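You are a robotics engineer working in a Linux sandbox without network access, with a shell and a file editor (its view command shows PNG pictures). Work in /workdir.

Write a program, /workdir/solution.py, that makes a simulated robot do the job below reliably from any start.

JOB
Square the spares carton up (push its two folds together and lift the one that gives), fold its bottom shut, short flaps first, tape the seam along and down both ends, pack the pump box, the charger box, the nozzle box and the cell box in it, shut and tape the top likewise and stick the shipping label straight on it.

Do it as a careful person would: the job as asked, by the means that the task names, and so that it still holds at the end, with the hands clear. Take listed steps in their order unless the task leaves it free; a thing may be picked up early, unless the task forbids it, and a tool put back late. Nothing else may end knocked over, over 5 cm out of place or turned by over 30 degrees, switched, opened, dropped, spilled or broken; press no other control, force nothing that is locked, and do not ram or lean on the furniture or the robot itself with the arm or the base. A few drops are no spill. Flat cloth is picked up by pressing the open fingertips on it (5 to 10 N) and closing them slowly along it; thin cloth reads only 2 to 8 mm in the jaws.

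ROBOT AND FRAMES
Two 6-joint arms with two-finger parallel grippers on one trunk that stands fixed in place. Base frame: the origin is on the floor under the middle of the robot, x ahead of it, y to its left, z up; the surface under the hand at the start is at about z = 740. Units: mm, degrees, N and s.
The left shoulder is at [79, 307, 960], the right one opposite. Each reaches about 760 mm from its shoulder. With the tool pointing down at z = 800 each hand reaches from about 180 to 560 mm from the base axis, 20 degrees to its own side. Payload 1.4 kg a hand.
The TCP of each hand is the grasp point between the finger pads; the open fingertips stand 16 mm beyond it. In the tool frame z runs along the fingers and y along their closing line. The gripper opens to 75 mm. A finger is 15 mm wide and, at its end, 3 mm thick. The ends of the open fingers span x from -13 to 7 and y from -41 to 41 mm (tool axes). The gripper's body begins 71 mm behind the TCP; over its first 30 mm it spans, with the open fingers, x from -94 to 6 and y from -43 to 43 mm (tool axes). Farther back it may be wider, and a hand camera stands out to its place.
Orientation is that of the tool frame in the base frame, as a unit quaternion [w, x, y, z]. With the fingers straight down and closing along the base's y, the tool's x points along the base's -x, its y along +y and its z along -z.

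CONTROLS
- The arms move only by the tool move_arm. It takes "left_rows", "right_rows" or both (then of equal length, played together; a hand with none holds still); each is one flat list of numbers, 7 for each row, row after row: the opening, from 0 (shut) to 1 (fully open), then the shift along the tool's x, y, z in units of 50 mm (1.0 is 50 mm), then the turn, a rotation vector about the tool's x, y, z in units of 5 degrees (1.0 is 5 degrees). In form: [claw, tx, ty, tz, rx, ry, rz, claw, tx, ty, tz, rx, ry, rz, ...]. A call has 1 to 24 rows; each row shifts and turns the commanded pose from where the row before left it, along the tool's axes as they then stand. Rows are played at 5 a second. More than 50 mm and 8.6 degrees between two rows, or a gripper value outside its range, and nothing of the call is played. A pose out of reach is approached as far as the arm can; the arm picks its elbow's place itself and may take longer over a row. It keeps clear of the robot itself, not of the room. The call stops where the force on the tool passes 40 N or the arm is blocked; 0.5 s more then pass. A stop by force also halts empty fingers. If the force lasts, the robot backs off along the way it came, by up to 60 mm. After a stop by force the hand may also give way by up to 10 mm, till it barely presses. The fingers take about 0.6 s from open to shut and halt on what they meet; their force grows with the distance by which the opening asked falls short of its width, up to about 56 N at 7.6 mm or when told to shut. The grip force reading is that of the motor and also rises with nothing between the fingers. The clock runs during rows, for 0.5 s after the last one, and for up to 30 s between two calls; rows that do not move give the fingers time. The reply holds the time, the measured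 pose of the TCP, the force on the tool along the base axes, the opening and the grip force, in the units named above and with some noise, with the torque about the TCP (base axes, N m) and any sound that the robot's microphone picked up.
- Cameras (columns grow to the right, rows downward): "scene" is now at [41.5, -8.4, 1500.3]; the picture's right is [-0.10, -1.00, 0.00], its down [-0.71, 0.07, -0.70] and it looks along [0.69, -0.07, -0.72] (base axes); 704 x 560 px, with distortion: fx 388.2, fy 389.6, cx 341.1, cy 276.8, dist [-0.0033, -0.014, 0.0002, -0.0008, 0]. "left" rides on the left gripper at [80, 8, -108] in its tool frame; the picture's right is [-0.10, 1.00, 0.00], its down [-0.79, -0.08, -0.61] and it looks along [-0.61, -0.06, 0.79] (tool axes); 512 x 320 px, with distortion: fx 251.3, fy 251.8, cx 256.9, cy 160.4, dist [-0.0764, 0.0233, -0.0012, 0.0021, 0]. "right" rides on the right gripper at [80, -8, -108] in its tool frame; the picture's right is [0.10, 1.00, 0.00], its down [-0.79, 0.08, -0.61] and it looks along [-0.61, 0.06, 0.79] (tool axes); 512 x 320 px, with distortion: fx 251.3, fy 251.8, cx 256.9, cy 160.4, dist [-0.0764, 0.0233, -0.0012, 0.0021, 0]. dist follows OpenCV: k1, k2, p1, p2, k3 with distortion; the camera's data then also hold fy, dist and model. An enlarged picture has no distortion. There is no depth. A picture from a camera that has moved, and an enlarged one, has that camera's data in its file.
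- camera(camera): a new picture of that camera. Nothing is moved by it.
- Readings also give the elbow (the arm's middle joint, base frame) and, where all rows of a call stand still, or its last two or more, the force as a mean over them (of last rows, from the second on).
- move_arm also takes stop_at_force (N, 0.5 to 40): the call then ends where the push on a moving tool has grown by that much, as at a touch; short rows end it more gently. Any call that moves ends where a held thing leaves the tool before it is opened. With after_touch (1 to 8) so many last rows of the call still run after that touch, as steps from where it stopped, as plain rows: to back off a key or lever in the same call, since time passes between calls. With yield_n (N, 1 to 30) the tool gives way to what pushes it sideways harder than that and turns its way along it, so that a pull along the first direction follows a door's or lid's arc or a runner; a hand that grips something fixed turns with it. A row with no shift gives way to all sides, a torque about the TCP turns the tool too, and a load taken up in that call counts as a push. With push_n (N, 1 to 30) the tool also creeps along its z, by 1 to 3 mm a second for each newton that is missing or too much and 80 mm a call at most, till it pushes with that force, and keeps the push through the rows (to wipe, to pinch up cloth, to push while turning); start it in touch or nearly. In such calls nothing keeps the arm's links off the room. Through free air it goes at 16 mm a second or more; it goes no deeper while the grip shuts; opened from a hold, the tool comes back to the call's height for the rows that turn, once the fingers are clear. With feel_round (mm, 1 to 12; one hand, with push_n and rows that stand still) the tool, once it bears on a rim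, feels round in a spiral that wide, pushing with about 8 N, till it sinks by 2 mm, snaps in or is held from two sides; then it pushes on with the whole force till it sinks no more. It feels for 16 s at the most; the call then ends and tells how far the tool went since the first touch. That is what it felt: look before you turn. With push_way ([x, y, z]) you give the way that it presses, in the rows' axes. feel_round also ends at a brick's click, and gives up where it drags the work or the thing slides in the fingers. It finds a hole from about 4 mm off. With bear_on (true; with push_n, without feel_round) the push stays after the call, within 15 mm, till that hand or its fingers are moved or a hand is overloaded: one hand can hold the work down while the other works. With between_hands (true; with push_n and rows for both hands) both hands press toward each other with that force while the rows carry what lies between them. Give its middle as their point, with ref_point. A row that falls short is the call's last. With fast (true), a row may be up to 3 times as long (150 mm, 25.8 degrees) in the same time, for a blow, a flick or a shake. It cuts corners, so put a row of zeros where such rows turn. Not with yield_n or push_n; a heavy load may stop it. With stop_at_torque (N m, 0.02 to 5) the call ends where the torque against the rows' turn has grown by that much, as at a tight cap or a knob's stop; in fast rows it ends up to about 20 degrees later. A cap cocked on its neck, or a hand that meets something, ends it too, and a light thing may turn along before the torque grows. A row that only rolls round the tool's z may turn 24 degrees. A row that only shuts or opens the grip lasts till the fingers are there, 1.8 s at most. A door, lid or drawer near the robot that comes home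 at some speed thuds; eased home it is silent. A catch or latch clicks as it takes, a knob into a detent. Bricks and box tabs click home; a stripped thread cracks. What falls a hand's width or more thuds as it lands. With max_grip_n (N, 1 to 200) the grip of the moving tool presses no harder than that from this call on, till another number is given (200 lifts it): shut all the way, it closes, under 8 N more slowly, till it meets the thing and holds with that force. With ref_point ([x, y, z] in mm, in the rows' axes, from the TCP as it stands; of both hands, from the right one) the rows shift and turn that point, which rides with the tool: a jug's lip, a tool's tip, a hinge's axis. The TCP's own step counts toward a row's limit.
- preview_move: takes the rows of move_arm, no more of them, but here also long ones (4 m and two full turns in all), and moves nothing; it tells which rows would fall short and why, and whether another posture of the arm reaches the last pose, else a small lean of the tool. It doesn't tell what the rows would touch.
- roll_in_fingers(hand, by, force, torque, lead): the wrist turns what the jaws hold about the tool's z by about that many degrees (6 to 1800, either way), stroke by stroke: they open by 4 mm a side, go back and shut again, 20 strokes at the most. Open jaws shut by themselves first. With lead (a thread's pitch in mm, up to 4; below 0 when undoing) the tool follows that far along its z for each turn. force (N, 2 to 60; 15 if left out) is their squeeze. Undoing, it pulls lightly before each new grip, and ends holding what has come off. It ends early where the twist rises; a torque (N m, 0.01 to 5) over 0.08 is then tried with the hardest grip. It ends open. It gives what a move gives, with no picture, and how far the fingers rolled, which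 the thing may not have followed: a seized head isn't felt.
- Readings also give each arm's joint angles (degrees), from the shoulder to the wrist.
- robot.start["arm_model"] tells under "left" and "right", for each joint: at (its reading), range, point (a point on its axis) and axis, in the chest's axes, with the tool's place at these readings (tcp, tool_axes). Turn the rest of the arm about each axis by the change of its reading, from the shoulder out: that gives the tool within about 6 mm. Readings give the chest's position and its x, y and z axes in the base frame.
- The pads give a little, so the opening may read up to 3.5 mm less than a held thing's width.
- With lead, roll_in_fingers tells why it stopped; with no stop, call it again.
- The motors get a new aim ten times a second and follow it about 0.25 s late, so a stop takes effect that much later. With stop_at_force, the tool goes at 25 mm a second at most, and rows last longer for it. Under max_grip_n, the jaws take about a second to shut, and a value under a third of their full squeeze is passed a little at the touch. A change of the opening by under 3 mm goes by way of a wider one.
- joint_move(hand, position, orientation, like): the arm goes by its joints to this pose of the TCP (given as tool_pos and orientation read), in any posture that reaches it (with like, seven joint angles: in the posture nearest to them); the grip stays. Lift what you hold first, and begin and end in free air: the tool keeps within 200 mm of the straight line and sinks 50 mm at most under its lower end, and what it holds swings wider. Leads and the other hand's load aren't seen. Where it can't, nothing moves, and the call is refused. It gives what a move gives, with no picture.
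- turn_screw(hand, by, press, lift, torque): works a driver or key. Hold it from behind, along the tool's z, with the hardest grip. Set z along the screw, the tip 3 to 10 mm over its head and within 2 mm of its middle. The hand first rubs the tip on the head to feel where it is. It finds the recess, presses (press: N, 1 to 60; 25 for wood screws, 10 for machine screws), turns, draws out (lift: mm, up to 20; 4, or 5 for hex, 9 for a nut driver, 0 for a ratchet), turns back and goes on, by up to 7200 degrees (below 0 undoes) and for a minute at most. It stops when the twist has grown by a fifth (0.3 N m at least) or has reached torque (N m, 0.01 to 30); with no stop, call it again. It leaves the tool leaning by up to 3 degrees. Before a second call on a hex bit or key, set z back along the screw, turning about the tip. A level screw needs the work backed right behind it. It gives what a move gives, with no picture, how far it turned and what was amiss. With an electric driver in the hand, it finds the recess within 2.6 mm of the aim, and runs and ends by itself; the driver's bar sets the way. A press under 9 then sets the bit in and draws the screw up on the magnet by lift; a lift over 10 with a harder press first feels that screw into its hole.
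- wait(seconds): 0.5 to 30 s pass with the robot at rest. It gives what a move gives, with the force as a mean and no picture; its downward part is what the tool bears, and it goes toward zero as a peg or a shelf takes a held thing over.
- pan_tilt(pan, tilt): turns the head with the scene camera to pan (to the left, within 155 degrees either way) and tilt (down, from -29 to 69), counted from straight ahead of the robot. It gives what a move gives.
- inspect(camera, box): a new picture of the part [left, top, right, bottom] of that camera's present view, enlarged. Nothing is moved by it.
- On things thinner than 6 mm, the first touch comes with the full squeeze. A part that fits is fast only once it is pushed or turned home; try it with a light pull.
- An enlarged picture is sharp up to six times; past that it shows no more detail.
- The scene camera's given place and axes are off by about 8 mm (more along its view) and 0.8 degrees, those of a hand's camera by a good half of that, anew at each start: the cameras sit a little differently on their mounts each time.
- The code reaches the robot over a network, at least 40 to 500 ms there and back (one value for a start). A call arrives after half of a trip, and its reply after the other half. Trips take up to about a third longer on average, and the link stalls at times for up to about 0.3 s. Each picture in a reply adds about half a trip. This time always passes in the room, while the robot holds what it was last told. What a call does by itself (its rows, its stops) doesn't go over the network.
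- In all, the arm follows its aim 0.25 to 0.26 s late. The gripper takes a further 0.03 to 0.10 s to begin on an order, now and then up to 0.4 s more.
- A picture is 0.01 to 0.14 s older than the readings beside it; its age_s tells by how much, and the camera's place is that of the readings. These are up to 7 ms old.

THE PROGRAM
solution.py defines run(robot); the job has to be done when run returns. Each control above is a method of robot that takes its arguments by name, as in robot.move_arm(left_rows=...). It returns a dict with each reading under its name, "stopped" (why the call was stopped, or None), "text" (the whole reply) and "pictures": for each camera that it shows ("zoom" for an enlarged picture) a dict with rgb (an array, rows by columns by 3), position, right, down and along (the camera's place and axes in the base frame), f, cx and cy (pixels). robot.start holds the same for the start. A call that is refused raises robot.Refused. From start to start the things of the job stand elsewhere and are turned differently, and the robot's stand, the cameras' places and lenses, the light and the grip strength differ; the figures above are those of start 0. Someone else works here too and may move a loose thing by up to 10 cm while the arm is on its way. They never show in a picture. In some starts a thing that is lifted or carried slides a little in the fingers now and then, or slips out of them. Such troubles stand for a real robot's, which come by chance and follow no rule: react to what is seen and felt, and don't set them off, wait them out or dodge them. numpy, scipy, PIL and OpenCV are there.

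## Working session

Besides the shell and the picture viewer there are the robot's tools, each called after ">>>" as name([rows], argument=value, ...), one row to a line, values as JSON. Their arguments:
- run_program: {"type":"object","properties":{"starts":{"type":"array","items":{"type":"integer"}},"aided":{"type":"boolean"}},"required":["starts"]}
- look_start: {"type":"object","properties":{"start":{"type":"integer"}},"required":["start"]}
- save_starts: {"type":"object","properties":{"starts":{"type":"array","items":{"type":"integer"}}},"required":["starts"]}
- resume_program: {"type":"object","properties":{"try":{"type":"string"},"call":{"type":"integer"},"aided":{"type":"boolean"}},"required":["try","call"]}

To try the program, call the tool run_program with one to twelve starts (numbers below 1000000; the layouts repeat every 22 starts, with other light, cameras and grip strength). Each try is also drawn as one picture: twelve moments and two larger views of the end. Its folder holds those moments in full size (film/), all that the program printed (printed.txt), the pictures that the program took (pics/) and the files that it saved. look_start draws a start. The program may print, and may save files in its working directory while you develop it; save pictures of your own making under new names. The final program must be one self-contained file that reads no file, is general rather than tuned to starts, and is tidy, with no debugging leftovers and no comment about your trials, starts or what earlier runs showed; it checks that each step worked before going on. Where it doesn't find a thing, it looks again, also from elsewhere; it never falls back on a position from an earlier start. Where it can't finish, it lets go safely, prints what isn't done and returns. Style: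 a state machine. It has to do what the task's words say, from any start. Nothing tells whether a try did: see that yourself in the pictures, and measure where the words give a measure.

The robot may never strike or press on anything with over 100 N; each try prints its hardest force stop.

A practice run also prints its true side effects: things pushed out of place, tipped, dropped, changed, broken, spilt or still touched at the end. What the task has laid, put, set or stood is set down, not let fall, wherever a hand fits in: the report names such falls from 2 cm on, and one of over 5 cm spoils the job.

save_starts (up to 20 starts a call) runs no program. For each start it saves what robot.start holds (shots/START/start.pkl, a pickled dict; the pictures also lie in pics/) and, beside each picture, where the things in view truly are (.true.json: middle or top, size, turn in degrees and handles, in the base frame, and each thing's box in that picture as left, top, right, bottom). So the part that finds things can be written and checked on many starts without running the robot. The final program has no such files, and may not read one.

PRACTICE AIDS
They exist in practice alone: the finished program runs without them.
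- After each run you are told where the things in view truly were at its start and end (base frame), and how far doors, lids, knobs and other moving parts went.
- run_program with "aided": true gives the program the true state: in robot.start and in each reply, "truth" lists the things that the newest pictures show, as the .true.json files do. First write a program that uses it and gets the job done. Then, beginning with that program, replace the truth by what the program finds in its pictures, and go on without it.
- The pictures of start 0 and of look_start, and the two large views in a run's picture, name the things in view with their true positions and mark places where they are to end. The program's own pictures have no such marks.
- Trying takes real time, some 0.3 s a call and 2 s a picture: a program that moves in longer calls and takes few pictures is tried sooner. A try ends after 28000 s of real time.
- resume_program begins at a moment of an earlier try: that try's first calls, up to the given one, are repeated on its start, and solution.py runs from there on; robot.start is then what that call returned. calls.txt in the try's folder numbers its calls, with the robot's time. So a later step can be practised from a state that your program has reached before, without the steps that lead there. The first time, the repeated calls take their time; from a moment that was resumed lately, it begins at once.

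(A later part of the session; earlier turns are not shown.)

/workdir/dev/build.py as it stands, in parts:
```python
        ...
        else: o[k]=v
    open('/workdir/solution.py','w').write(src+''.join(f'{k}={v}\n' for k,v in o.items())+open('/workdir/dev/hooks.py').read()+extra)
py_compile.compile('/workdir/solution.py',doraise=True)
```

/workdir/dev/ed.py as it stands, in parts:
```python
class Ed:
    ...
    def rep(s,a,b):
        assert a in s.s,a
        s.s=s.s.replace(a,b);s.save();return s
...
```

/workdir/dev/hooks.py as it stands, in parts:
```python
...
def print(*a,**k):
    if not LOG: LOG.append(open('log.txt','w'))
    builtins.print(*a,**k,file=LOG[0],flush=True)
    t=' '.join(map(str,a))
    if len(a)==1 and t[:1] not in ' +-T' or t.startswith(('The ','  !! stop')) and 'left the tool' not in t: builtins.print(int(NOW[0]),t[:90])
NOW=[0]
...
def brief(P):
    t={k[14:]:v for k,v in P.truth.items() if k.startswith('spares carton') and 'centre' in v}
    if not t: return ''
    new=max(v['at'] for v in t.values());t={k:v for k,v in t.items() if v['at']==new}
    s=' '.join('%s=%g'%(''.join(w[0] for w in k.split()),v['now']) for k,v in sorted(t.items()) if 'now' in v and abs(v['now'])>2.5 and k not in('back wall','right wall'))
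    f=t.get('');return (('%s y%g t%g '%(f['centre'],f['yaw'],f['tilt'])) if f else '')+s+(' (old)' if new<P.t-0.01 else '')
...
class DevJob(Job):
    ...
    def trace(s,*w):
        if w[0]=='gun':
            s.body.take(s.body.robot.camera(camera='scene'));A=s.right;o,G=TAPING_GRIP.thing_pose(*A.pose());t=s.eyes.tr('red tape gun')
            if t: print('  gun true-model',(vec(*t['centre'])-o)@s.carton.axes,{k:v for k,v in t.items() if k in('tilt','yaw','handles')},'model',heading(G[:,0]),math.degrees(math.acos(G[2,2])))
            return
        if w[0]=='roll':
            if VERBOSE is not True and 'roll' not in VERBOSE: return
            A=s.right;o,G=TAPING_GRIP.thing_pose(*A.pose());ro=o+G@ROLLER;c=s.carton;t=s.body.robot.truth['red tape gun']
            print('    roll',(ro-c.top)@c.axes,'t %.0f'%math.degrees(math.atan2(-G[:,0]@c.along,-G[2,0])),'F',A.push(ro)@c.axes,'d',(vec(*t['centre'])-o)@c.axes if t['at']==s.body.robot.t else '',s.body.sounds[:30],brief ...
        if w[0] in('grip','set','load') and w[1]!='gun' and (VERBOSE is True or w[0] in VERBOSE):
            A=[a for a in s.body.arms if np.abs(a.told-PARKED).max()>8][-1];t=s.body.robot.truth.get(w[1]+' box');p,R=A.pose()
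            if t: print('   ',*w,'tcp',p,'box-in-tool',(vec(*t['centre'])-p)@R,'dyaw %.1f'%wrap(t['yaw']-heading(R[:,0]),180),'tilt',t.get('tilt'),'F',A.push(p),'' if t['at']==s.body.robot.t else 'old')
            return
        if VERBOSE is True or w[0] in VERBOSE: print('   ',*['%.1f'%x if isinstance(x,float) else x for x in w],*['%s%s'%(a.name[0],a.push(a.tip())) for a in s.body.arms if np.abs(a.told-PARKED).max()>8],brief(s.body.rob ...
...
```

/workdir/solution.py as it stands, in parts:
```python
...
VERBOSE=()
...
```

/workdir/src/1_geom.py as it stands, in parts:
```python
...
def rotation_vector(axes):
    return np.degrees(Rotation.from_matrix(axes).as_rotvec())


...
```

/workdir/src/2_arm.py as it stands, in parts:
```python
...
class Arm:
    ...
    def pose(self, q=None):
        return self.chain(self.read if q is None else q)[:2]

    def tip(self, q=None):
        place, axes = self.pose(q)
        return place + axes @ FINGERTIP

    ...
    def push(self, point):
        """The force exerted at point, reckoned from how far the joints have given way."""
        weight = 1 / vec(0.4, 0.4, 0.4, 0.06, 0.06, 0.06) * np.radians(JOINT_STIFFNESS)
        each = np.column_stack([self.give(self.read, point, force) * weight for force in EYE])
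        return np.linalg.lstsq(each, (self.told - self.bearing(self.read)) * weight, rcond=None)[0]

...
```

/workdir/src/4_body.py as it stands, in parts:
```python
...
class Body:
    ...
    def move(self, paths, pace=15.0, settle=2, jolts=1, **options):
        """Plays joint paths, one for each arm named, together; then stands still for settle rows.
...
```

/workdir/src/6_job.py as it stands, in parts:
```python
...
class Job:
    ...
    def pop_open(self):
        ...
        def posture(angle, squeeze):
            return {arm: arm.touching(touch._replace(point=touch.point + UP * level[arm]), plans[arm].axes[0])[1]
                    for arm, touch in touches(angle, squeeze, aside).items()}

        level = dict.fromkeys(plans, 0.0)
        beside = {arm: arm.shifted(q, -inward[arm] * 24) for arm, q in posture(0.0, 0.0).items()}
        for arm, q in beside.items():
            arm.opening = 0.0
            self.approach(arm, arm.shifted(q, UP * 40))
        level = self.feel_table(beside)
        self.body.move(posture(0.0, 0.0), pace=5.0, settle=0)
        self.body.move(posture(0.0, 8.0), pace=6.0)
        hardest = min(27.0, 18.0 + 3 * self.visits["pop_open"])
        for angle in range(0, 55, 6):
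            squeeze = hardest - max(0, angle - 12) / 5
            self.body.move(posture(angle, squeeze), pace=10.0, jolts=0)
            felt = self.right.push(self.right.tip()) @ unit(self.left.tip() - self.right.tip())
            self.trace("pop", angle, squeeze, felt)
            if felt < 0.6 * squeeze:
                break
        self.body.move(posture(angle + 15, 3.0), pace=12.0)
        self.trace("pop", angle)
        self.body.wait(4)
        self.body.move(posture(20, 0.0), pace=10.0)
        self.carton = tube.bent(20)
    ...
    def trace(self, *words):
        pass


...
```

>>> run_program(starts=[0,2,6,10], aided=true)

```text
start 0: the program ran to its end; ended at 576 s after 370 calls; force stops 0; side effects: ws pile was pushed out of place; picture: runs/073_start0/film.png
truly, at the start (base frame, mm): spares carton middle [475.0, -250.0, 742.0], turned -90.0 degrees; pump box middle [453.0, 39.0, 757.0], turned 179.0 degrees; spares carton inside top [430.0, -250.0, 828.0], turned -90.0 degrees; charger box middle [632.0, 42.0, 757.0], turned -110.0 degrees; nozzle box middle [601.0, -76.0, 754.0], turned -162.0 degrees; cell box middle [438.0, -69.0, 751.0], turned 41.0 degrees; shipping label middle [715.0, -40.0, 815.0], turned -90.0 degrees; folded teal t-shirt middle [357.0, 296.0, 769.0], turned -89.0 degrees; spares carton left bottom flap middle [385.0, -215.0, 749.0], turned to 0.0 degrees (shut 90.0, open 0.0); spares carton front bottom flap middle [381.0, -250.0, 742.0], turned to 0.0 degrees (shut 90.0, open 0.0); folded teal t-shirt middle [365.0, 287.0, 749.0], turned -91.0 degrees; spares carton left wall middle [475.0, -215.0, 749.0], turned to 2.0 degrees (shut 90.0, open 0.0); spares carton back bottom flap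 middle [381.0, -420.0, 752.0], turned to 0.0 degrees (shut 90.0, open 0.0); spares carton back wall middle [475.0, -420.0, 752.0], turned to 178.0 degrees (shut 90.0, open 0.0); spares carton left top flap middle [565.0, -215.0, 749.0], turned to 0.0 degrees (shut 90.0, open 0.0); spares carton front top flap middle [569.0, -250.0, 742.0], turned to 0.0 degrees (shut 90.0, open 0.0)
truly, at the end (base frame, mm): spares carton middle [454.0, 23.0, 742.0], turned -101.0 degrees; pump box middle [477.0, 207.0, 757.0], turned -169.0 degrees; spares carton inside top [410.0, 31.0, 828.0], turned -101.0 degrees; charger box middle [699.0, 110.0, 757.0], turned -168.0 degrees; nozzle box middle [634.0, 101.0, 754.0], turned 101.0 degrees; cell box middle [472.0, 160.0, 751.0], turned -11.0 degrees; shipping label middle [715.0, -40.0, 815.0], turned -90.0 degrees; folded teal t-shirt middle [346.0, 350.0, 769.0], turned -77.0 degrees; folded teal t-shirt middle [353.0, 350.0, 749.0], turned -79.0 degrees
truly, parts that move: spares carton left bottom flap turns from 90 (shut) to 0 (open) degrees: 0 at the start, 0 to 0.1 on the way, 0.1 at the end; spares carton front bottom flap turns from 90 (shut) to 0 (open) degrees: 0 at the start, 0 to 0 on the way, 0 at the end; spares carton left wall turns from 90 (shut) to 0 (open) degrees: 2 at the start, 2 to 2 on the way, 2 at the end; spares carton back bottom flap turns from 90 (shut) to 0 (open) degrees: 0 at the start, 0 to 0.2 on the way, 0.2 at the end; spares carton back wall turns from 90 (shut) to 0 (open) degrees: 178 at the start, 178 to 178 on the way, 178 at the end; spares carton left top flap turns from 90 (shut) to 0 (open) degrees: 0 at the start, 0 to 0.1 on the way, 0.1 at the end; spares carton front top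 flap turns from 90 (shut) to 0 (open) degrees: 0 at the start, 0 to 0.1 on the way, 0 at the end; spares carton back top flap turns from 90 (shut) to 0 (open) degrees: 0 at the start, 0 to 0.2 on the way, 0.2 at the end
8 shi(-13 -8 -0)
8 red[538 -657 12]
8 pum(-8 -8 -0)
20 cha(-16 -7 -0)
23 noz(-11 -8 -1)
23 cel(-9 -7 -0)
162 shi(-7 -3 -0)
162 red[542 -658 12]
162 pum(-7 -3 0)
162 cha(-7 -3 0)
162 noz(-7 -3 -0)
162 cel(-6 -3 -0)
270 shi(-10 -1 0)
270 red[538 -651 12]
270 pum(-8 -1 0)
270 cha(-9 -1 1)
270 noz(-9 -0 -0)
270 cel(-8 -1 -0)
302   !! stop 302.8 stopped in row 11 (left hand): the arm was blocked (hand on something outs
302 pop_open: stopped in row 11 (left hand): the arm was blocked (hand on something outside); 
347   !! stop 347.7 stopped in row 13 (left hand): the arm was blocked (hand on something outs
347 pop_open: stopped in row 13 (left hand): the arm was blocked (hand on something outside); 
392   !! stop 392.8 stopped in row 15 (left hand): the arm was blocked (hand on something outs
392 pop_open: stopped in row 15 (left hand): the arm was blocked (hand on something outside); 
461 noz(-9 0 -1)
461 pop_open: the pump is in the way
481 pop_open: the pump is not between the fingers
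490 pop_open: the pump is in the way
508 pop_open: the pump is not between the fingers
521 pum(-50 32 -53)
570 noz(-5 19 -23)
570 cha(-18 22 -67)
570 pop_open: no room for the hands
570 pop_open: no room for the hands
570 HALT

start 2: the program ran to its end; ended at 700 s after 394 calls; force stops 0; side effects: none; picture: runs/073_start2/film.png
truly, at the start (base frame, mm): spares carton middle [475.0, -200.0, 742.0], turned -90.0 degrees; pump box middle [365.0, 12.0, 757.0], turned -88.0 degrees; spares carton inside top [430.0, -200.0, 828.0], turned -90.0 degrees; charger box middle [526.0, -37.0, 757.0], turned -163.0 degrees; nozzle box middle [481.0, 88.0, 754.0], turned 75.0 degrees; cell box middle [428.0, -34.0, 751.0], turned -80.0 degrees; shipping label middle [715.0, 10.0, 815.0], turned -90.0 degrees; folded teal t-shirt middle [357.0, 346.0, 769.0], turned -89.0 degrees; spares carton front bottom flap middle [381.0, -200.0, 742.0], turned to 0.0 degrees (shut 90.0, open 0.0); spares carton left bottom flap middle [385.0, -165.0, 749.0], turned to 0.0 degrees (shut 90.0, open 0.0); folded teal t-shirt middle [365.0, 337.0, 749.0], turned -91.0 degrees; spares carton back bottom flap middle [381.0, -370.0, 752.0], turned to 0.0 degrees (shut 90.0, open 0.0); spares carton left wall middle [475.0, -165.0, 749.0], turned to 2.0 degrees (shut 90.0, open 0.0); spares carton back wall middle [475.0, -370.0, 752.0], turned to 178.0 degrees (shut 90.0, open 0.0); spares carton left top flap middle [565.0, -165.0, 749.0], turned to 0.0 degrees (shut 90.0, open 0.0); spares carton front top flap middle [569.0, -200.0, 742.0], turned to 0.0 degrees (shut 90.0, open 0.0)
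truly, at the end (base frame, mm): spares carton middle [477.0, -183.0, 742.0], turned -89.0 degrees; pump box middle [365.0, 12.0, 757.0], turned -88.0 degrees; spares carton inside top [432.0, -184.0, 828.0], turned -89.0 degrees; charger box middle [527.0, -32.0, 757.0], turned -168.0 degrees; nozzle box middle [481.0, 88.0, 754.0], turned 75.0 degrees; cell box middle [456.0, 11.0, 751.0], turned -79.0 degrees; shipping label middle [715.0, 10.0, 815.0], turned -90.0 degrees; folded teal t-shirt middle [357.0, 346.0, 769.0], turned -89.0 degrees; folded teal t-shirt middle [365.0, 337.0, 749.0], turned -91.0 degrees
truly, parts that move: spares carton front bottom flap turns from 90 (shut) to 0 (open) degrees: 0 at the start, 0 to 0 on the way, 0 at the end; spares carton left bottom flap turns from 90 (shut) to 0 (open) degrees: 0 at the start, 0 to 0 on the way, 0 at the end; spares carton back bottom flap turns from 90 (shut) to 0 (open) degrees: 0 at the start, 0 to 0 on the way, 0 at the end; spares carton left wall turns from 90 (shut) to 0 (open) degrees: 2 at the start, 2 to 2 on the way, 2 at the end; spares carton back wall turns from 90 (shut) to 0 (open) degrees: 178 at the start, 178 to 178 on the way, 178 at the end; spares carton left top flap turns from 90 (shut) to 0 (open) degrees: 0 at the start, 0 to 0 on the way, 0 at the end; spares carton front top flap turns from 90 (shut) to 0 (open) degrees: 0 at the start, 0 to 0 on the way, 0 at the end; spares carton back top flap turns from 90 (shut) to 0 (open) degrees: 0 at the start, 0 to 0 on the way, 0 at the end
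9 shi(2 -17 -1)
9 red[548 -625 11]
21 pum(-5 -14 0)
30 cha(7 -15 -1)
34 noz(1 -16 -1)
34 cel(1 -15 0)
186 shi(2 -1 -0)
186 red[548 -606 11]
186 pum(1 -1 0)
186 cha(1 -1 -0)
186 noz(1 -0 -0)
186 cel(1 -1 0)
422 shi(-4 1 0)
422 red[543 -601 12]
422 pum(-2 1 0)
422 cha(-3 0 -0)
422 noz(-3 1 -0)
422 cel(-3 1 0)
422 pop_open: the charger is in the way
422 pop_open: the charger is in the way
422 pop_open: no room for the hands
422 pop_open: the cell is in the way
464 cel(-3 1 -0)
493   !! stop 493.3 stopped in row 15 (left hand): the arm was blocked (hand on something outs
493 pop_open: stopped in row 15 (left hand): the arm was blocked (hand on something outside); 
540   !! stop 540.4 stopped in row 16 (left hand): the arm was blocked (hand on something outs
540 pop_open: stopped in row 16 (left hand): the arm was blocked (hand on something outside); 
587   !! stop 587.5 stopped in row 16 (left hand): the arm was blocked (hand on something outs
587 pop_open: stopped in row 16 (left hand): the arm was blocked (hand on something outside); 
634   !! stop 634.8 stopped in row 16 (left hand): the arm was blocked (hand on something outs
634 pop_open: stopped in row 16 (left hand): the arm was blocked (hand on something outside); 
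681   !! stop 681.9 stopped in row 16 (left hand): the arm was blocked (hand on something outs
681 pop_open: stopped in row 16 (left hand): the arm was blocked (hand on something outside); 
699 too many pop_open

start 6: the program ran to its end; ended at 733 s after 379 calls; force stops 0; side effects: none; picture: runs/073_start6/film.png
truly, at the start (base frame, mm): spares carton middle [518.0, -122.0, 742.0], turned -94.0 degrees; pump box middle [439.0, 80.0, 757.0], turned 39.0 degrees; spares carton inside top [474.0, -120.0, 828.0], turned -94.0 degrees; charger box middle [633.0, 194.0, 757.0], turned -26.0 degrees; nozzle box middle [587.0, 93.0, 754.0], turned 65.0 degrees; cell box middle [483.0, 203.0, 751.0], turned 35.0 degrees; shipping label middle [745.0, 181.0, 815.0], turned -97.0 degrees; spares carton left bottom flap middle [431.0, -82.0, 749.0], turned to 0.0 degrees (shut 90.0, open 0.0); spares carton front bottom flap middle [425.0, -116.0, 742.0], turned to 0.0 degrees (shut 90.0, open 0.0); folded teal t-shirt middle [407.0, 446.0, 769.0], turned -89.0 degrees; folded teal t-shirt middle [415.0, 437.0, 749.0], turned -91.0 degrees; spares carton back bottom flap middle [414.0, -286.0, 752.0], turned to 0.0 degrees (shut 90.0, open 0.0); spares carton left wall middle [521.0, -87.0, 749.0], turned to 2.0 degrees (shut 90.0, open 0.0); spares carton back wall middle [508.0, -292.0, 752.0], turned to 178.0 degrees (shut 90.0, open 0.0); spares carton left top flap middle [610.0, -93.0, 749.0], turned to 0.0 degrees (shut 90.0, open 0.0); spares carton front top flap middle [612.0, -128.0, 742.0], turned to 0.0 degrees (shut 90.0, open 0.0)
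truly, at the end (base frame, mm): spares carton middle [532.0, -125.0, 742.0], turned -89.0 degrees; pump box middle [439.0, 80.0, 757.0], turned 39.0 degrees; charger box middle [633.0, 194.0, 757.0], turned -26.0 degrees; nozzle box middle [587.0, 93.0, 754.0], turned 65.0 degrees; cell box middle [483.0, 203.0, 751.0], turned 35.0 degrees; shipping label middle [745.0, 181.0, 815.0], turned -97.0 degrees; folded teal t-shirt middle [407.0, 446.0, 769.0], turned -89.0 degrees; folded teal t-shirt middle [415.0, 437.0, 749.0], turned -91.0 degrees
truly, parts that move: spares carton left bottom flap turns from 90 (shut) to 0 (open) degrees: 0 at the start, 0 to 0 on the way, 0 at the end; spares carton front bottom flap turns from 90 (shut) to 0 (open) degrees: 0 at the start, 0 to 1 on the way, 0.8 at the end; spares carton back bottom flap turns from 90 (shut) to 0 (open) degrees: 0 at the start, 0 to 0.1 on the way, 0.1 at the end; spares carton left wall turns from 90 (shut) to 0 (open) degrees: 2 at the start, 2 to 135 on the way, 94.1 at the end; spares carton back wall turns from 90 (shut) to 0 (open) degrees: 178 at the start, 45 to 178 on the way, 85.9 at the end; spares carton left top flap turns from 90 (shut) to 0 (open) degrees: 0 at the start, 0 to 0 on the way, 0 at the end; spares carton front top flap turns from 90 (shut) to 0 (open) degrees: 0 at the start, 0 to 0.4 on the way, 0.3 at the end; spares carton back top flap turns from 90 (shut) to 0 (open) degrees: 0 at the start, 0 to 0.1 on the way, 0.1 at the end
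9 shi(-18 4 -0)
9 red[546 -471 361]
9 pum(-15 6 -1)
9 cha(-15 4 -0)
9 noz(-17 5 -2)
9 cel(-15 6 -1)
153 shi(-5 -8 -0)
153 red[560 -489 0]
153 pum(-4 -5 -1)
153 cha(-3 -8 -0)
153 noz(-4 -6 -1)
153 cel(-3 -6 -1)
256 shi(-5 -7 -0)
256 red[559 -489 360]
256 pum(-4 -4 -1)
256 cha(-4 -7 -1)
256 noz(-5 -6 -2)
256 cel(-4 -5 -1)
732 too many square

start 10: the program ran to its end; ended at 693 s after 360 calls; force stops 0; side effects: sp carton right is still touched; sp carton left is still touched; picture: runs/073_start10/film.png
truly, at the start (base frame, mm): pump box middle [433.0, 227.0, 757.0], turned -172.0 degrees; spares carton inside top [437.0, -133.0, 828.0], turned -89.0 degrees; charger box middle [617.0, 149.0, 757.0], turned 107.0 degrees; nozzle box middle [447.0, 84.0, 754.0], turned -84.0 degrees; cell box middle [374.0, 46.0, 751.0], turned -9.0 degrees; shipping label middle [708.0, 193.0, 815.0], turned -88.0 degrees; folded teal t-shirt middle [357.0, 446.0, 769.0], turned -89.0 degrees; folded teal t-shirt middle [365.0, 437.0, 749.0], turned -91.0 degrees; spares carton left bottom flap middle [391.0, -98.0, 749.0], turned to 0.0 degrees (shut 90.0, open 0.0); spares carton front bottom flap middle [388.0, -134.0, 742.0], turned to 0.0 degrees (shut 90.0, open 0.0); spares carton back bottom flap middle [390.0, -304.0, 752.0], turned to 0.0 degrees (shut 90.0, open 0.0); spares carton left wall middle [481.0, -97.0, 749.0], turned to 2.0 degrees (shut 90.0, open 0.0); spares carton back wall middle [484.0, -302.0, 752.0], turned to 178.0 degrees (shut 90.0, open 0.0); spares carton left top flap middle [571.0, -96.0, 749.0], turned to 0.0 degrees (shut 90.0, open 0.0); spares carton front top flap middle [575.0, -131.0, 742.0], turned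 to 0.0 degrees (shut 90.0, open 0.0); spares carton back top flap middle [578.0, -301.0, 752.0], turned to 0.0 degrees (shut 90.0, open 0.0)
truly, at the end (base frame, mm): spares carton middle [481.0, -128.0, 742.0], turned -91.0 degrees; pump box middle [433.0, 227.0, 757.0], turned -172.0 degrees; spares carton inside top [437.0, -128.0, 829.0], turned -91.0 degrees; charger box middle [617.0, 149.0, 757.0], turned 107.0 degrees; nozzle box middle [447.0, 84.0, 754.0], turned -84.0 degrees; cell box middle [374.0, 46.0, 751.0], turned -9.0 degrees; shipping label middle [708.0, 193.0, 815.0], turned -88.0 degrees; spares carton left wall middle [482.0, -93.0, 749.0], turned to 2.0 degrees (shut 90.0, open 0.0); spares carton right wall middle [479.0, -333.0, 744.0], turned to 2.0 degrees (shut 90.0, open 0.0); spares carton right bottom flap middle [389.0, -332.0, 744.0], turned to -0.0 degrees (shut 90.0, open 0.0); spares carton left bottom flap middle [392.0, -92.0, 749.0], turned to 0.0 degrees (shut 90.0, open 0.0); spares carton back wall middle [480.0, -298.0, 751.0], turned to 178.0 degrees (shut 90.0, open 0.0); red tape gun middle [540.0, -525.0, 769.0], turned 39.0 degrees; spares carton left top flap middle [572.0, -94.0, 749.0], turned to 0.0 degrees (shut 90.0, open 0.0); spares carton back bottom flap middle [386.0, -297.0, 751.0], turned to 0.0 degrees (shut 90.0, open 0.0); spares carton front bottom flap middle [387.0, -127.0, 742.0], turned to 0.0 degrees (shut 90.0, open 0.0)
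truly, parts that move: spares carton left bottom flap turns from 90 (shut) to 0 (open) degrees: 0 at the start, 0 to 0 on the way, 0 at the end; spares carton front bottom flap turns from 90 (shut) to 0 (open) degrees: 0 at the start, 0 to 0 on the way, 0 at the end; spares carton back bottom flap turns from 90 (shut) to 0 (open) degrees: 0 at the start, 0 to 0 on the way, 0 at the end; spares carton left wall turns from 90 (shut) to 0 (open) degrees: 2 at the start, 2 to 2 on the way, 2 at the end; spares carton back wall turns from 90 (shut) to 0 (open) degrees: 178 at the start, 178 to 178 on the way, 178 at the end; spares carton left top flap turns from 90 (shut) to 0 (open) degrees: 0 at the start, 0 to 0 on the way, 0 at the end; spares carton front top flap turns from 90 (shut) to 0 (open) degrees: 0 at the start, 0 to 0 on the way, 0 at the end; spares carton back top flap turns from 90 (shut) to 0 (open) degrees: 0 at the start, 0 to 0 on the way, 0 at the end
10 shi(5 13 0)
10 red[506 -481 5]
10 pum(1 13 0)
10 cha(3 13 0)
10 noz(2 12 -0)
10 cel(1 12 0)
191 shi(-4 0 -0)
191 red[498 -486 5]
191 pum(-2 1 0)
191 cha(-3 1 0)
191 noz(-3 2 -1)
191 cel(-3 2 -0)
339 shi(-6 1 -0)
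339 red[496 -483 5]
339 pum(-4 2 0)
339 cha(-6 1 0)
339 noz(-5 2 -1)
339 cel(-5 3 -0)
339 pop_open: the gun is in the way
408   !! stop 408.4 stopped in row 13 (left hand): the arm was blocked (hand on something outs
408 pop_open: stopped in row 13 (left hand): the arm was blocked (hand on something outside); 
456   !! stop 456.0 stopped in row 15 (left hand): the arm was blocked (hand on something outs
456 pop_open: stopped in row 15 (left hand): the arm was blocked (hand on something outside); 
503   !! stop 503.8 stopped in row 15 (left hand): the arm was blocked (hand on something outs
503 pop_open: stopped in row 15 (left hand): the arm was blocked (hand on something outside); 
551   !! stop 551.5 stopped in row 15 (left hand): the arm was blocked (hand on something outs
551 pop_open: stopped in row 15 (left hand): the arm was blocked (hand on something outside); 
599   !! stop 599.1 stopped in row 15 (left hand): the arm was blocked (hand on something outs
599 pop_open: stopped in row 15 (left hand): the arm was blocked (hand on something outside); 
645   !! stop 645.8 stopped in row 14 (right hand): the arm was blocked (hand on something out
645 pop_open: stopped in row 14 (right hand): the arm was blocked (hand on something outside);
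692   !! stop 692.7 stopped in row 14 (right hand): the arm was blocked (hand on something out
692 pop_open: stopped in row 14 (right hand): the arm was blocked (hand on something outside);
692 HALT
```

```bash
cat /tmp/mock.out
```

```text
0 [ 420. -250.] 1822s 686calls 40cpu <raise_walls: cell> drag:0.0 carry:0.0/1.9 drag:0.2 drag:0.8 <The job is done.>
1 [ 387. -150.] 1704s 646calls 56cpu square:1.8/0.1 <square: nozzle> square:1.8/0.1 carry:1.6/0.2 <The job is done.>
2 [ 420. -250.] 1741s 653calls 46cpu pop:13.1/0.4 <pop_open: charger> <The job is done.>
3 [ 420. -200.] 1711s 649calls 47cpu ferry:1.9 <The job is done.>
5 [ 447. -150.] 1775s 670calls 51cpu drag:0.2 drag:0.1 <The job is done.>
4 [ 340. -150.] 1756s 669calls 96cpu pop:1.2/4.5 <pop_open: gun> <square: pump> <stand: cell> <The job is done.>
6 [ 439. -150.] 1913s 748calls 91cpu drag:0.1 <left [50 48 72 51 91  3] [351. -51. 827.] berth 1 blocks [(4, 0), (6, 0), (7, 0), (8, 0)] 12 other 95> <left [30 54 51 60 53 15] [433. -44. 901.] berth 41 blocks [] 12 other 125> <tape: no way for left arm> <left [50 48 72 51 91  3] [351. -51. 827.] berth 1 blocks [(4, 0), (6, 0), (7, 0), (8, 0)] 12 other 95> <left [30 54 51 60 53 15] [433. -44. 901.] berth 41 blocks [] 12 other 125> <tape: no way for left arm> <left [50 48 72 51 91  3] [351. -51. 827.] berth 1 blocks [(4, 0), (6, 0), (7, 0), (8, 0)] 12 other 95> <left [30 54 51 60 53 15] [433. -44. 901.] berth 41 blocks [] 12 other 125> <tape: no way for left arm> <left [50 48 72 51 91  3] [351. -51. 827.] berth 1 blocks [(4, 0), (6, 0), (7, 0), (8, 0)] 12 other 95> <left [30 54 51 60 53 15] [433. -44. 901.] berth 41 blocks [] 12 other 125> <tape: no way for left arm> <left [50 48 72 51 91  3] [351. -51. 827.] berth 1 blocks [(4, 0), (6, 0), (7, 0), (8, 0)] 12 other 95>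 <left [30 54 51 60 53 15] [433. -44. 901.] berth 41 blocks [] 12 other 125> <tape: no way for left arm> <left [50 48 72 51 91  3] [351. -51. 827.] berth 1 blocks [(4, 0), (6, 0), (7, 0), (8, 0)] 12 other 95> <left [30 54 51 60 53 15] [433. -44. 901.] berth 41 blocks [] 12 other 125> <tape: no way for left arm> <left [50 48 72 51 91  3] [351. -51. 827.] berth 1 blocks [(4, 0), (6, 0), (7, 0), (8, 0)] 12 other 95> <left [30 54 51 60 53 15] [433. -44. 901.] berth 41 blocks [] 12 other 125> <tape: no way for left arm> TROUBLE tape 
7 [ 420. -190.] 1727s 656calls 64cpu <raise_walls: nozzle> <square: charger> <The job is done.>
9 [ 462. -160.] 1021s 381calls 36cpu pop:2.2/0.2 <pop_open: pump> carry:1.6/0.3 ferry:13.5 <pack: nozzle> ferry:9.7 ferry:13.5 <pack: nozzle> ferry:9.7 ferry:13.5 <pack: charger> drag:1.2 ferry:13.5 <pack: cell> drag:0.1 ferry:15.3 <pack: cell> ferry:5.5 ferry:13.5 <pack: charger> ferry:13.5 <pack: no way to bring pump box nearer> ferry:13.5 <pack: no way to bring pump box nearer> ferry:13.5 <pack: no way to bring pump box nearer> ferry:13.5 <pack: no way to bring pump box nearer> ferry:13.5 <pack: no way to bring pump box nearer> ferry:13.5 <pack: no way to bring pump box nearer> ferry:13.5 <pack: no way to bring pump box nearer> TROUBLE pack 
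8 [ 420. -270.] 1692s 632calls 46cpu carry:0.1/1.8 carry:0.1/1.7 <The job is done.>
11 [ 420. -150.] 1702s 642calls 55cpu <stand: pump> <The job is done.>
10 [ 420. -150.] 1686s 637calls 66cpu pop:0.5/4.7 <pop_open: gun> ferry:5.4 <The job is done.>
13 [ 420. -150.] 1796s 683calls 57cpu <pop_open: pump> <stand: cell> drag:0.1 drag:0.7 <The job is done.>
12 [ 420. -150.] 1722s 652calls 66cpu <stand: cell> <The job is done.>
15 [ 420. -200.] 1714s 651calls 45cpu drag:0.0 <The job is done.>
14 [ 420. -150.] 1718s 649calls 56cpu pop:16.3/0.3 <pop_open: pump> <The job is done.>
16 [ 420. -250.] 1736s 654calls 43cpu <square: charger> drag:0.1 <The job is done.>
17 [ 334. -150.] 1706s 654calls 87cpu <square: charger> <The job is done.>
18 [ 394. -150.] 1682s 636calls 63cpu <The job is done.>
20 [ 420. -220.] 1136s 424calls 27cpu <stand: charger> ferry:2.5 drag:9.2 <pack: no room for hands> drag:9.2 <pack: no room for hands> drag:9.2 <pack: no room for hands> ferry:23.5 <pack: cell> drag:0.1 ferry:23.6 <pack: cell> ferry:23.5 <pack: nozzle> ferry:23.5 <pack: nozzle> ferry:23.5 <pack: no way to bring charger box nearer> ferry:23.5 <pack: no way to bring charger box nearer> ferry:23.5 <pack: no way to bring charger box nearer> ferry:23.5 <pack: no way to bring charger box nearer> TROUBLE pack 
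```

```bash
cd /workdir; for s in 0 6; do echo "#### $s"; cut -c1-220 runs/073_start$s/log.txt | tail -n +8 | head -60; done; grep -h "stop" runs/073_start10/log.txt | cut -c1-220; grep -n "pop" runs/*/printed.txt | grep -v "073" | cut -c1-170| tail -40
```

```text
#### 0
== square 270   see tube [ 468.8 -250.2] yaw 0.4 ang 0.0 err [-6  0  0 -2]
== pop_open 270   plan pop l 0.53 (-56,63)-(-56,63) r 0.39 (32,45)-(32,45)
  !! stop 302.8 stopped in row 11 (left hand): the arm was blocked (hand on something outsi [-5.2, 5.8, 1.1] [-0.2, -2.9, -0.3]
pop_open: stopped in row 11 (left hand): the arm was blocked (hand on something outside); the commanded pose is now the measured one
== square 320   see tube [ 467.7 -250.4] yaw 0.3 ang 0.0 err [-6  0  0 -2]
== pop_open 320   plan pop l 0.55 (-66,65)-(-66,65) r 0.39 (32,45)-(32,45)
  !! stop 347.7 stopped in row 13 (left hand): the arm was blocked (hand on something outsi [-5.5, 5.4, 1.1] [1.2, -3.0, -0.2]
pop_open: stopped in row 13 (left hand): the arm was blocked (hand on something outside); the commanded pose is now the measured one
== square 365   see tube [ 466.8 -247.3] yaw 0.2 ang 0.0 err [-6  0  0 -2]
== pop_open 365   plan pop l 0.78 (-66,65)-(-66,65) r 0.39 (32,45)-(32,45)
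  !! stop 392.8 stopped in row 15 (left hand): the arm was blocked (hand on something outsi [-7.2, 6.9, 1.3] [2.3, -5.6, 0.5]
pop_open: stopped in row 15 (left hand): the arm was blocked (hand on something outside); the commanded pose is now the measured one
== square 410   see tube [ 465.5 -242.6] yaw 0.4 ang 0.0 err [-6 -1  0 -2]
== pop_open 410   plan pop l 0.36 (-71,60)-(-71,60) r 0.75 (32,45)-(32,45)
== square 461   missing ['nozzle', 'carton']
  see tube [438.2 -70.1] yaw -3.2 ang 0.0 err [-6  1  1 -2]
noz(-9 0 -1)   see tube [438. -72.] yaw -3.3 ang 0.5 err [-6 -1  1 -2]
== pop_open 461   plan pop l 51.19 (-65,52)-(-65,52) r 0.19 (86,61)-(86,61)
pop_open: the pump is in the way
  plan ferry l 1.95 (0,74)-(0,74)
pop_open: the pump is not between the fingers
== square 490   see tube [439.1 -83.1] yaw -3.8 ang 0.0 err [-6  1  0 -2]
== pop_open 490   plan pop l 1377.47 (-49,39)-(-49,39) r 0.20 (62,65)-(62,65)
pop_open: the pump is in the way
  plan ferry l 2.22 (0,89)-(0,89)
pop_open: the pump is not between the fingers
== square 517   missing ['pump']
pum(-50 32 -53)   see tube [438.4 -90.4] yaw -3.6 ang 0.5 err [-7  0  0 -2]
== pop_open 525   plan pop l 0.38 (-116,65)-(-116,65) r 0.20 (74,67)-(74,67)
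== square 570   missing ['charger', 'nozzle', 'carton']
  see tube [447.9  25. ] yaw -10.6 ang 0.0 err [-6  2  0 -2]
noz(-5 19 -23) cha(-18 22 -67)   see tube [448.1  25.6] yaw -10.6 ang 0.0 err [-6  3  0 -2]
== pop_open 570   plan pop l 54817.21 (-112,67)-(-112,67) r 0.15 (79,56)-(79,56)
pop_open: no room for the hands
== square 570   see tube [448.   25.3] yaw -10.5 ang 0.0 err [-6  2  0 -2]
== pop_open 570   plan pop l 54762.72 (-112,67)-(-112,67) r 0.15 (79,56)-(79,56)
pop_open: no room for the hands
HALT
#### 6
== square 256   see tube [ 513.3 -127.3] yaw -4.1 ang 0.9 err [-5 -5  0 -1]
== pop_open 256   plan pop l 0.24 (-70,65)-(-70,65) r 1.35 (53,63)-(53,63)
== square 317   see tube [ 507.5 -134.7] yaw -2.5 ang 26.7 err [-6 -2 -1  1]
== raise_walls 317   plan raise r 0.03 (-92,88)-(-92,66) l 1.00 (-76,53)-(-78,32)
== square 381   see tube [ 507.8 -238.7] yaw -3.8 ang 54.9 err [-7 -4 -1  2]
  plan square l 0.51 (-81,14)-(-79,7) r 0.14 (51,14)-(68,38)
== square 442   missing ['carton']
  see tube [ 515.3 -145.1] yaw -3.3 ang 94.9 err [-5 -8  0  1]
  see tube [ 515.2 -145.3] yaw -3.5 ang 94.9 err [-5 -8  0  1]
  plan square l 0.75 (-75,14)-(-63,8) r 0.02 (77,38)-(77,38)
== square 492   see tube [ 517.4 -136.7] yaw -0.7 ang 95.5 err [-5 -9 -1  1]
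  plan square l 0.84 (-77,21)-(-74,7) r 0.02 (78,38)-(78,38)
== square 540   see tube [ 518.7 -130.5] yaw 0.5 ang 95.4 err [-5 -9 -1  1]
  plan square l 0.83 (-77,21)-(-74,7) r 0.02 (78,38)-(78,38)
== square 588   see tube [ 519.5 -131. ] yaw 0.7 ang 95.5 err [-5 -8 -1  1]
  plan square l 0.84 (-77,21)-(-74,7) r 0.02 (78,38)-(78,38)
== square 635   see tube [ 522.4 -133.5] yaw 0.5 ang 95.4 err [-5 -7 -1  1]
  plan square l 0.77 (-77,21)-(-63,8) r 0.02 (78,38)-(78,38)
== square 684   see tube [ 523.9 -132.5] yaw 1.3 ang 95.0 err [-5 -6 -1  1]
  plan square l 0.76 (-77,21)-(-62,8) r 0.02 (77,38)-(77,38)
too many square
  !! stop 408.4 stopped in row 13 (left hand): the arm was blocked (hand on something outsi [-1.7, 1.9, 2.2] [-0.8, -1.2, 2.2]
pop_open: stopped in row 13 (left hand): the arm was blocked (hand on something outside); the commanded pose is now the measured one
  !! stop 456.0 stopped in row 15 (left hand): the arm was blocked (hand on something outsi [-0.9, 1.0, 0.7] [1.3, -0.4, 0.6]
pop_open: stopped in row 15 (left hand): the arm was blocked (hand on something outside); the commanded pose is now the measured one
  !! stop 503.8 stopped in row 15 (left hand): the arm was blocked (hand on something outsi [-2.3, 2.6, 1.3] [-0.9, -1.5, 1.9]
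pop_open: stopped in row 15 (left hand): the arm was blocked (hand on something outside); the commanded pose is now the measured one
  !! stop 551.5 stopped in row 15 (left hand): the arm was blocked (hand on something outsi [-1.8, 0.8, 2.5] [0.7, -0.4, 0.8]
pop_open: stopped in row 15 (left hand): the arm was blocked (hand on something outside); the commanded pose is now the measured one
  !! stop 599.1 stopped in row 15 (left hand): the arm was blocked (hand on something outsi [-0.3, 0.4, 1.7] [1.1, -0.5, 0.6]
pop_open: stopped in row 15 (left hand): the arm was blocked (hand on something outside); the commanded pose is now the measured one
  !! stop 645.8 stopped in row 14 (right hand): the arm was blocked (hand on something outs [1.1, 1.1, 1.4] [-0.3, -0.4, 0.7]
pop_open: stopped in row 14 (right hand): the arm was blocked (hand on something outside); the commanded pose is now the measured one
  !! stop 692.7 stopped in row 14 (right hand): the arm was blocked (hand on something outs [-3.6, 3.9, 4.0] [-2.3, -2.8, 3.1]
pop_open: stopped in row 14 (right hand): the arm was blocked (hand on something outside); the commanded pose is now the measured one
runs/045_start18/printed.txt:18:== pop_open t 65.6
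runs/046_start18/printed.txt:4:== pop_open t 8.1
runs/046_start18/printed.txt:5:  plan pop l 0.26 (-64,58)-(-64,58) r 0.32 (42,46)-(42,46)
runs/046_start18/printed.txt:7:    pop 0 27.0 25.8 l[ -0.  -25.8  -3. ] r[ 0.5 25.8  0.5] [425.0, -46.0, 742.0] y-90 t0 
runs/046_start18/printed.txt:8:    pop 6 27.0 25.3 l[ -0.  -25.8  -3. ] r[-0.1 25.4  0.2] [424.0, -47.0, 742.0] y-90 t0 lw=7.6
runs/046_start18/printed.txt:9:    pop 12 27.0 26.3 l[ -0.  -25.7  -3. ] r[ 1.3 26.1 -2.8] [424.0, -47.0, 742.0] y-91 t0 lw=14.4
runs/046_start18/printed.txt:10:    pop 18 24.3 23.8 l[ -0.1 -22.9  -2.8] r[ 1.1 23.5 -4.2] [424.0, -47.0, 742.0] y-91 t0 lw=20.9
runs/046_start18/printed.txt:12:    pop 24 21.8 -0.6 l[-0.2  1.5 -1. ] r[ 1.3 -1.6 -2.3] [425.0, -60.0, 742.0] y-89 t0 
runs/046_start18/printed.txt:13:    pop 24 l[ 0.1  1.7 -1.1] r[ 1.7 -2.3 -2. ] [425.0, -60.0, 742.0] y-89 t0 
runs/046_start18/printed.txt:16:== pop_open t 57.8
runs/046_start18/printed.txt:17:  plan pop l 0.25 (-63,58)-(-63,58) r 0.33 (36,49)-(36,49)
runs/046_start18/printed.txt:19:    pop 0 27.0 -3.4 l[ 0.1  0.4 -1.6] r[ 0.8 -3.7 -1.2] [433.0, -76.0, 742.0] y-92 t0 
runs/046_start18/printed.txt:20:    pop 0 l[ 0.   1.6 -1.2] r[ 0.3 -3.5 -0.2] [433.0, -76.0, 742.0] y-92 t0 
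runs/046_start18/printed.txt:23:== pop_open t 98.8
runs/046_start18/printed.txt:24:  plan pop l 0.28 (-59,56)-(-59,56) r 0.35 (36,53)-(36,53)
runs/046_start18/printed.txt:26:    pop 0 27.0 -2.5 l[-0.1  0.7 -1.6] r[ 1.2 -2.8 -1.8] [436.0, -86.0, 742.0] y-94 t0 
runs/046_start18/printed.txt:27:    pop 0 l[ 0.4  0.9 -2.1] r[ 0.7 -3.2 -0.2] [436.0, -86.0, 742.0] y-94 t0 
runs/046_start18/printed.txt:30:== pop_open t 140.2
runs/046_start18/printed.txt:31:  plan pop l 0.28 (-94,68)-(-94,68) r 0.39 (39,57)-(39,57)
runs/046_start18/printed.txt:33:    pop 0 27.0 1.9 l[-0.7 -4.5 -0.8] r[ 1.4  1.6 -2. ] [427.0, -188.0, 772.0] y-87 t11 lw=8.1
runs/046_start18/printed.txt:34:    pop 0 l[ 0.   1.2 -1.5] r[ 0.3 -3.8  0.8] [425.0, -186.0, 743.0] y-86 t0 
runs/046_start18/printed.txt:37:== pop_open t 182.2
runs/046_start18/printed.txt:38:  plan pop l 0.22 (-100,55)-(-100,55) r 123.80 (39,49)-(39,49)
runs/046_start18/printed.txt:40:    pop 0 27.0 -4.0 l[-0.2  0.6 -1.5] r[ 1.4 -4.4 -0.6] [415.0, -127.0, 742.0] y-88 t0 
runs/046_start18/printed.txt:41:    pop 0 l[ 0.1  1.1 -1.6] r[-1.  -4.3  2.9] [415.0, -127.0, 742.0] y-88 t0 
runs/046_start18/printed.txt:44:== pop_open t 228.9
runs/046_start18/printed.txt:45:  plan pop l 0.22 (-80,56)-(-80,56) r 1.14 (68,65)-(68,65)
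runs/046_start18/printed.txt:47:    pop 0 27.0 -3.7 l[-0.   0.3 -1.6] r[ 1.7 -4.2 -0.4] [420.0, -120.0, 742.0] y-90 t0 
runs/046_start18/printed.txt:48:    pop 0 l[ 0.3  0.5 -2.3] r[ 0.6 -4.2  2.1] [420.0, -120.0, 742.0] y-90 t0 
runs/047_start18/printed.txt:4:== pop_open t 8.1
runs/047_start18/printed.txt:5:  plan pop l 0.20 (-57,63)-(-57,63) r 0.21 (32,45)-(32,45)
runs/047_start18/printed.txt:7:    pop 0 21.0 20.2 l[ -0.  -19.6  -2. ] r[ 0.3 20.2 -0.4] [424.0, -48.0, 742.0] y-90 t0 
runs/047_start18/printed.txt:8:    pop 6 21.0 19.7 l[ -0.  -19.6  -2. ] r[-0.3 19.7  0.2] [423.0, -48.0, 742.0] y-90 t0 lw=7
runs/047_start18/printed.txt:9:    pop 12 21.0 19.7 l[ -0.  -19.6  -2. ] r[-0.3 19.7 -0.8] [423.0, -48.0, 742.0] y-90 t0 lw=12.7
runs/047_start18/printed.txt:10:    pop 18 19.8 18.9 l[  0.  -18.3  -1.9] r[ 0.2 18.7 -2.8] [423.0, -49.0, 742.0] y-90 t0 lw=19.2
runs/047_start18/printed.txt:11:    pop 24 18.6 18.1 l[  0.2 -17.2  -1.7] r[ 1.1 17.6 -4.4] [423.0, -49.0, 742.0] y-90 t0 lw=25.7
runs/047_start18/printed.txt:12:    pop 30 17.4 17.0 l[  0.2 -15.9  -1.5] r[ 1.3 16.1 -5.8] [423.0, -49.0, 742.0] y-90 t0 lw=32.6
runs/047_start18/printed.txt:13:    pop 36 16.2 5.2 l[-0.1 -4.1  3.5] r[ 0.1  4.6 -2.5] [407.0, -98.0, 750.0] y-92 t4 lw=78
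runs/047_start18/printed.txt:14:    pop 36 l[-0.1  0.6  0.8] r[0.1 0.2 0.3] [419.0, -65.0, 758.0] y-91 t8 lw=50.6
runs/064_start18/printed.txt:12:== pop_open 198   plan pop l 0.14 (-75,55)-(-75,55) r 0.31 (35,49)-(35,49)
```

View /workdir/runs/073_start10/film.png

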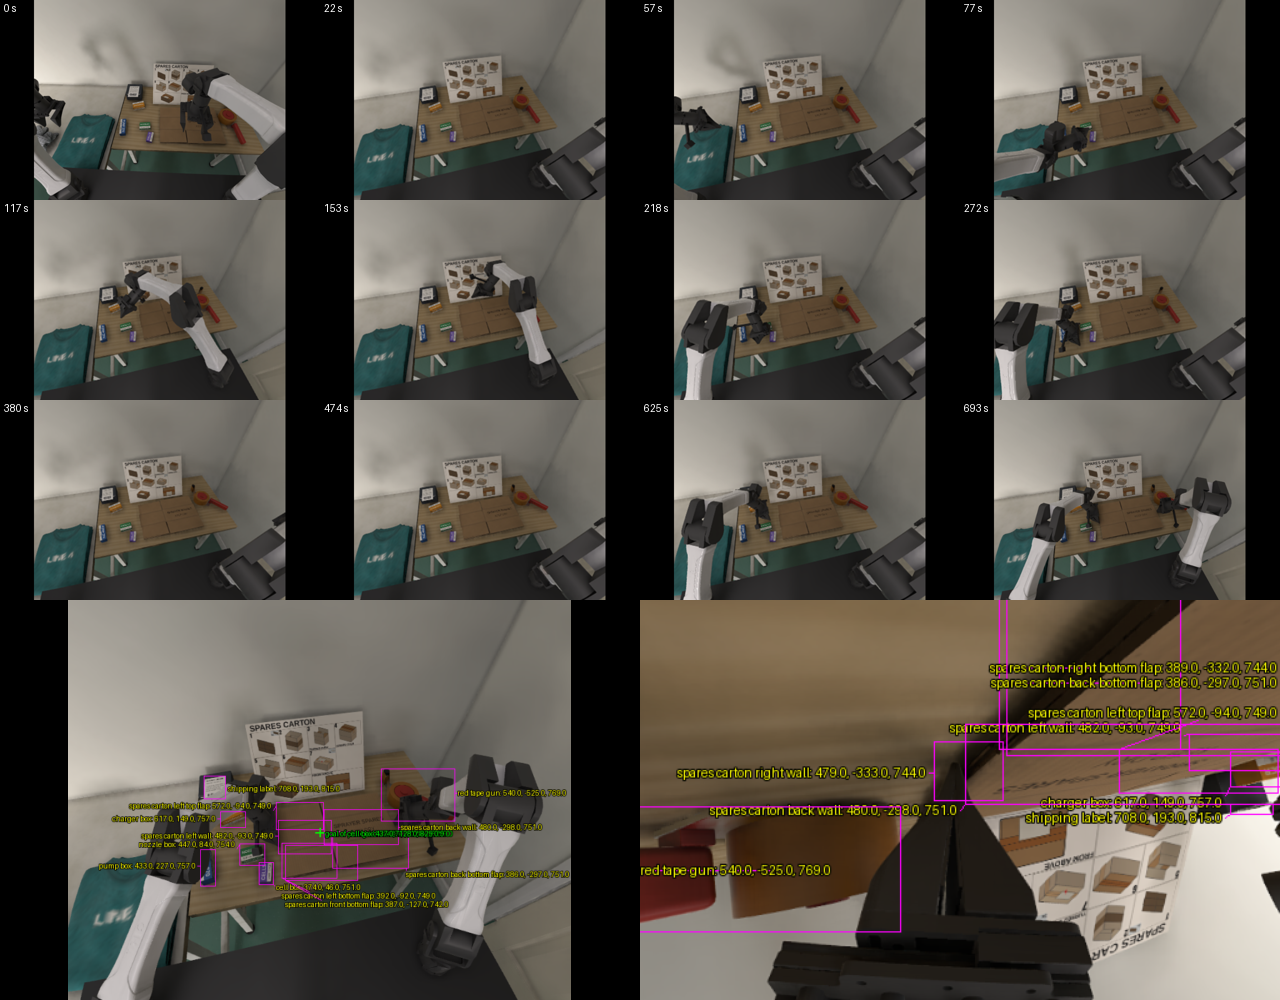

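```bash
cd /workdir; ls runs/073_start10; awk '$2>385 && $2<412' runs/073_start10/calls.txt | cut -c1-260; echo; awk '$2>198 && $2<240' runs/064_start18/calls.txt | cut -c1-200; grep -h "blocked" runs/0[0-6]*/printed.txt | cut -c1-200 | head -20
```

```text
calls.txt
film
film.png
log.txt
pics
printed.txt
see_0010.3.pkl
see_0191.3.pkl
see_0339.6.pkl
see_0425.9.pkl
see_0473.7.pkl
see_0521.4.pkl
see_0569.0.pkl
see_0616.8.pkl
see_0663.5.pkl
solution.py
states.pkl
224 386.7 s move_arm
225 387.9 s move_arm
226 388.2 s inspect
227 392.4 s move_arm
228 392.8 s inspect
229 394.4 s move_arm
230 397.4 s move_arm
231 399.4 s move_arm
232 401.2 s move_arm
233 404.4 s move_arm
234 408.4 s move_arm
235 409.4 s joint_move
236 410.4 s joint_move

145 198.3 s move_arm
146 199.7 s inspect
147 199.8 s inspect
148 200.3 s inspect
149 200.8 s inspect
150 201.3 s inspect
151 201.6 s inspect
152 201.9 s inspect
153 202.3 s inspect
154 202.6 s inspect
155 202.9 s inspect
156 203.1 s inspect
157 203.7 s inspect
158 208.9 s move_arm
159 208.9 s inspect
160 212.6 s move_arm
161 212.7 s inspect
162 213.9 s move_arm
163 216.3 s move_arm
164 217.9 s move_arm
165 219.5 s move_arm
166 222.0 s move_arm
167 224.6 s move_arm
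168 226.0 s move_arm
169 227.4 s move_arm
170 228.8 s move_arm
171 230.2 s move_arm
172 231.5 s move_arm
173 232.9 s move_arm
174 234.9 s move_arm
175 239.5 s wait
```

```bash
cd /workdir; python3 - <<'E'
import sys;sys.path.insert(0,'dev')
from ed import Ed
e=Ed('dev/hooks.py')
e.rep("""if len(a)==1 and t[:1] not in ' +-T' or t.startswith(('The ','  !! stop')) and 'left the tool' not in t: builtins.print(int(NOW[0]),t[:90])""",
"""if len(a)==1 and not k and t[:1] not in ' +-T' and '(' not in t[:4] or t.startswith(('The ','Not done')): builtins.print(int(NOW[0]),t[:70])""")
e.rep("""        if w[0] in('grip','set','load')""","""        if w[0]=='pop' and (VERBOSE is True or 'pop' in VERBOSE):
            print('   ',*['%.1f'%x if isinstance(x,float) else x for x in w],*['%s tip%s F%s lag %.0f/%.0f/%.0f'%(a.name[0],a.tip(),a.push(a.tip()),np.linalg.norm(a.pose(a.told)[0]-a.pose()[0]),np.linalg.norm(rotation_vector(a.pose(a.told)[1].T@a.pose()[1])),np.abs(a.told-a.read).max()) for a in s.body.arms],brief(s.body.robot));return
        if w[0] in('grip','set','load')""")
e=Ed('src/6_job.py')
e.rep("""        self.body.move(posture(0.0, 8.0), pace=6.0)
        hardest = min(27.0, 18.0 + 3 * self.visits["pop_open"])
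""","""        hardest = min(27.0, 18.0 + 3 * self.visits["pop_open"])
        for squeeze in np.linspace(3, hardest, 7):
            self.body.move(posture(0.0, squeeze), pace=8.0, jolts=0)
            self.trace("pop", 0, squeeze)
""")
E
cat dev/ed.py; grep -n "see tube" runs/064_start18/printed.txt | cut -c1-150; python3 dev/build.py at=073_start10:pop_open:3 VERBOSE=pop UNTIL=raise_walls RECOVER=0
```

```text
class Ed:
    def __init__(s,p): s.p='/workdir/'+p;s.s=open(s.p).read()
    def rep(s,a,b):
        assert a in s.s,a
        s.s=s.s.replace(a,b);s.save();return s
    def cut(s,a,b,new):
        i=s.s.index(a);j=s.s.index(b,i);s.s=s.s[:i]+new+s.s[j:];s.save();return s
    def save(s): open(s.p,'w').write(s.s)
1:== start 0 == survey 6   table [ 584.2 -139.1    0.9] [ 239.1 -596.2  581.5  319.6] shi(-14 -4 0)   see tube [417.3 -53. ] yaw 0.5 ang 0.4 err [-8 -
5:  see tube [426.5 -62.7] yaw -0.3 ang 0.7 err [ 2 -7  0 -1]
6:  table [ 593.7 -144.1   -0.3] [ 246.3 -600.3  591.   319.2] shi(3 -10 -1)   see tube [426.8 -62.6] yaw -0.2 ang 0.5 err [ 3 -7  0 -1]
9:== survey 198   table [ 588.3 -144.2   -0.4] [ 242.6 -602.1  585.6  319.9] shi(-2 -11 -1)   see tube [422.6 -63.5] yaw -0.2 ang 0.5 err [-1 -7  0 -2
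11:== square 198   see tube [422.5 -64. ] yaw -0.1 ang 0.5 err [-1 -8  0 -1]
14:  see tube [419.1 -70.6] yaw 0.5 ang 19.8 err [-2 -6  0  1]
15:  see tube [419.1 -70.5] yaw 0.5 ang 19.8 err [-2 -5  0  1]
17:== square 306   see tube [417.6 -68.7] yaw -0.6 ang 56.2 err [-1 -7 -1  2]
20:  see tube [ 422.4 -112.4] yaw -1.1 ang 95.0 err [  0 -11  -1   1]
21:  see tube [ 422.3 -112.5] yaw -1.3 ang 95.0 err [  0 -12  -1   1]
24:  see tube [ 420.9 -140.5] yaw -0.8 ang 88.5 err [ 0  8  0 -6]
25:  see tube [ 420.7 -140.7] yaw -0.7 ang 88.6 err [ 0  8  0 -6]
26:== stand 404   see tube [ 420.7 -140.7] yaw -0.7 ang 88.6 err [ 0  8  0 -6]
51:== square 928   see tube [ 390.4 -144.3] yaw 0.3 ang 87.5 err [-1 -1 -1 -2]
52:== stand 928   see tube [ 390.3 -144.2] yaw 0.4 ang 87.4 err [-1 -1 -1 -3]
resume 073_start10 call 262 473.7 473.7
```

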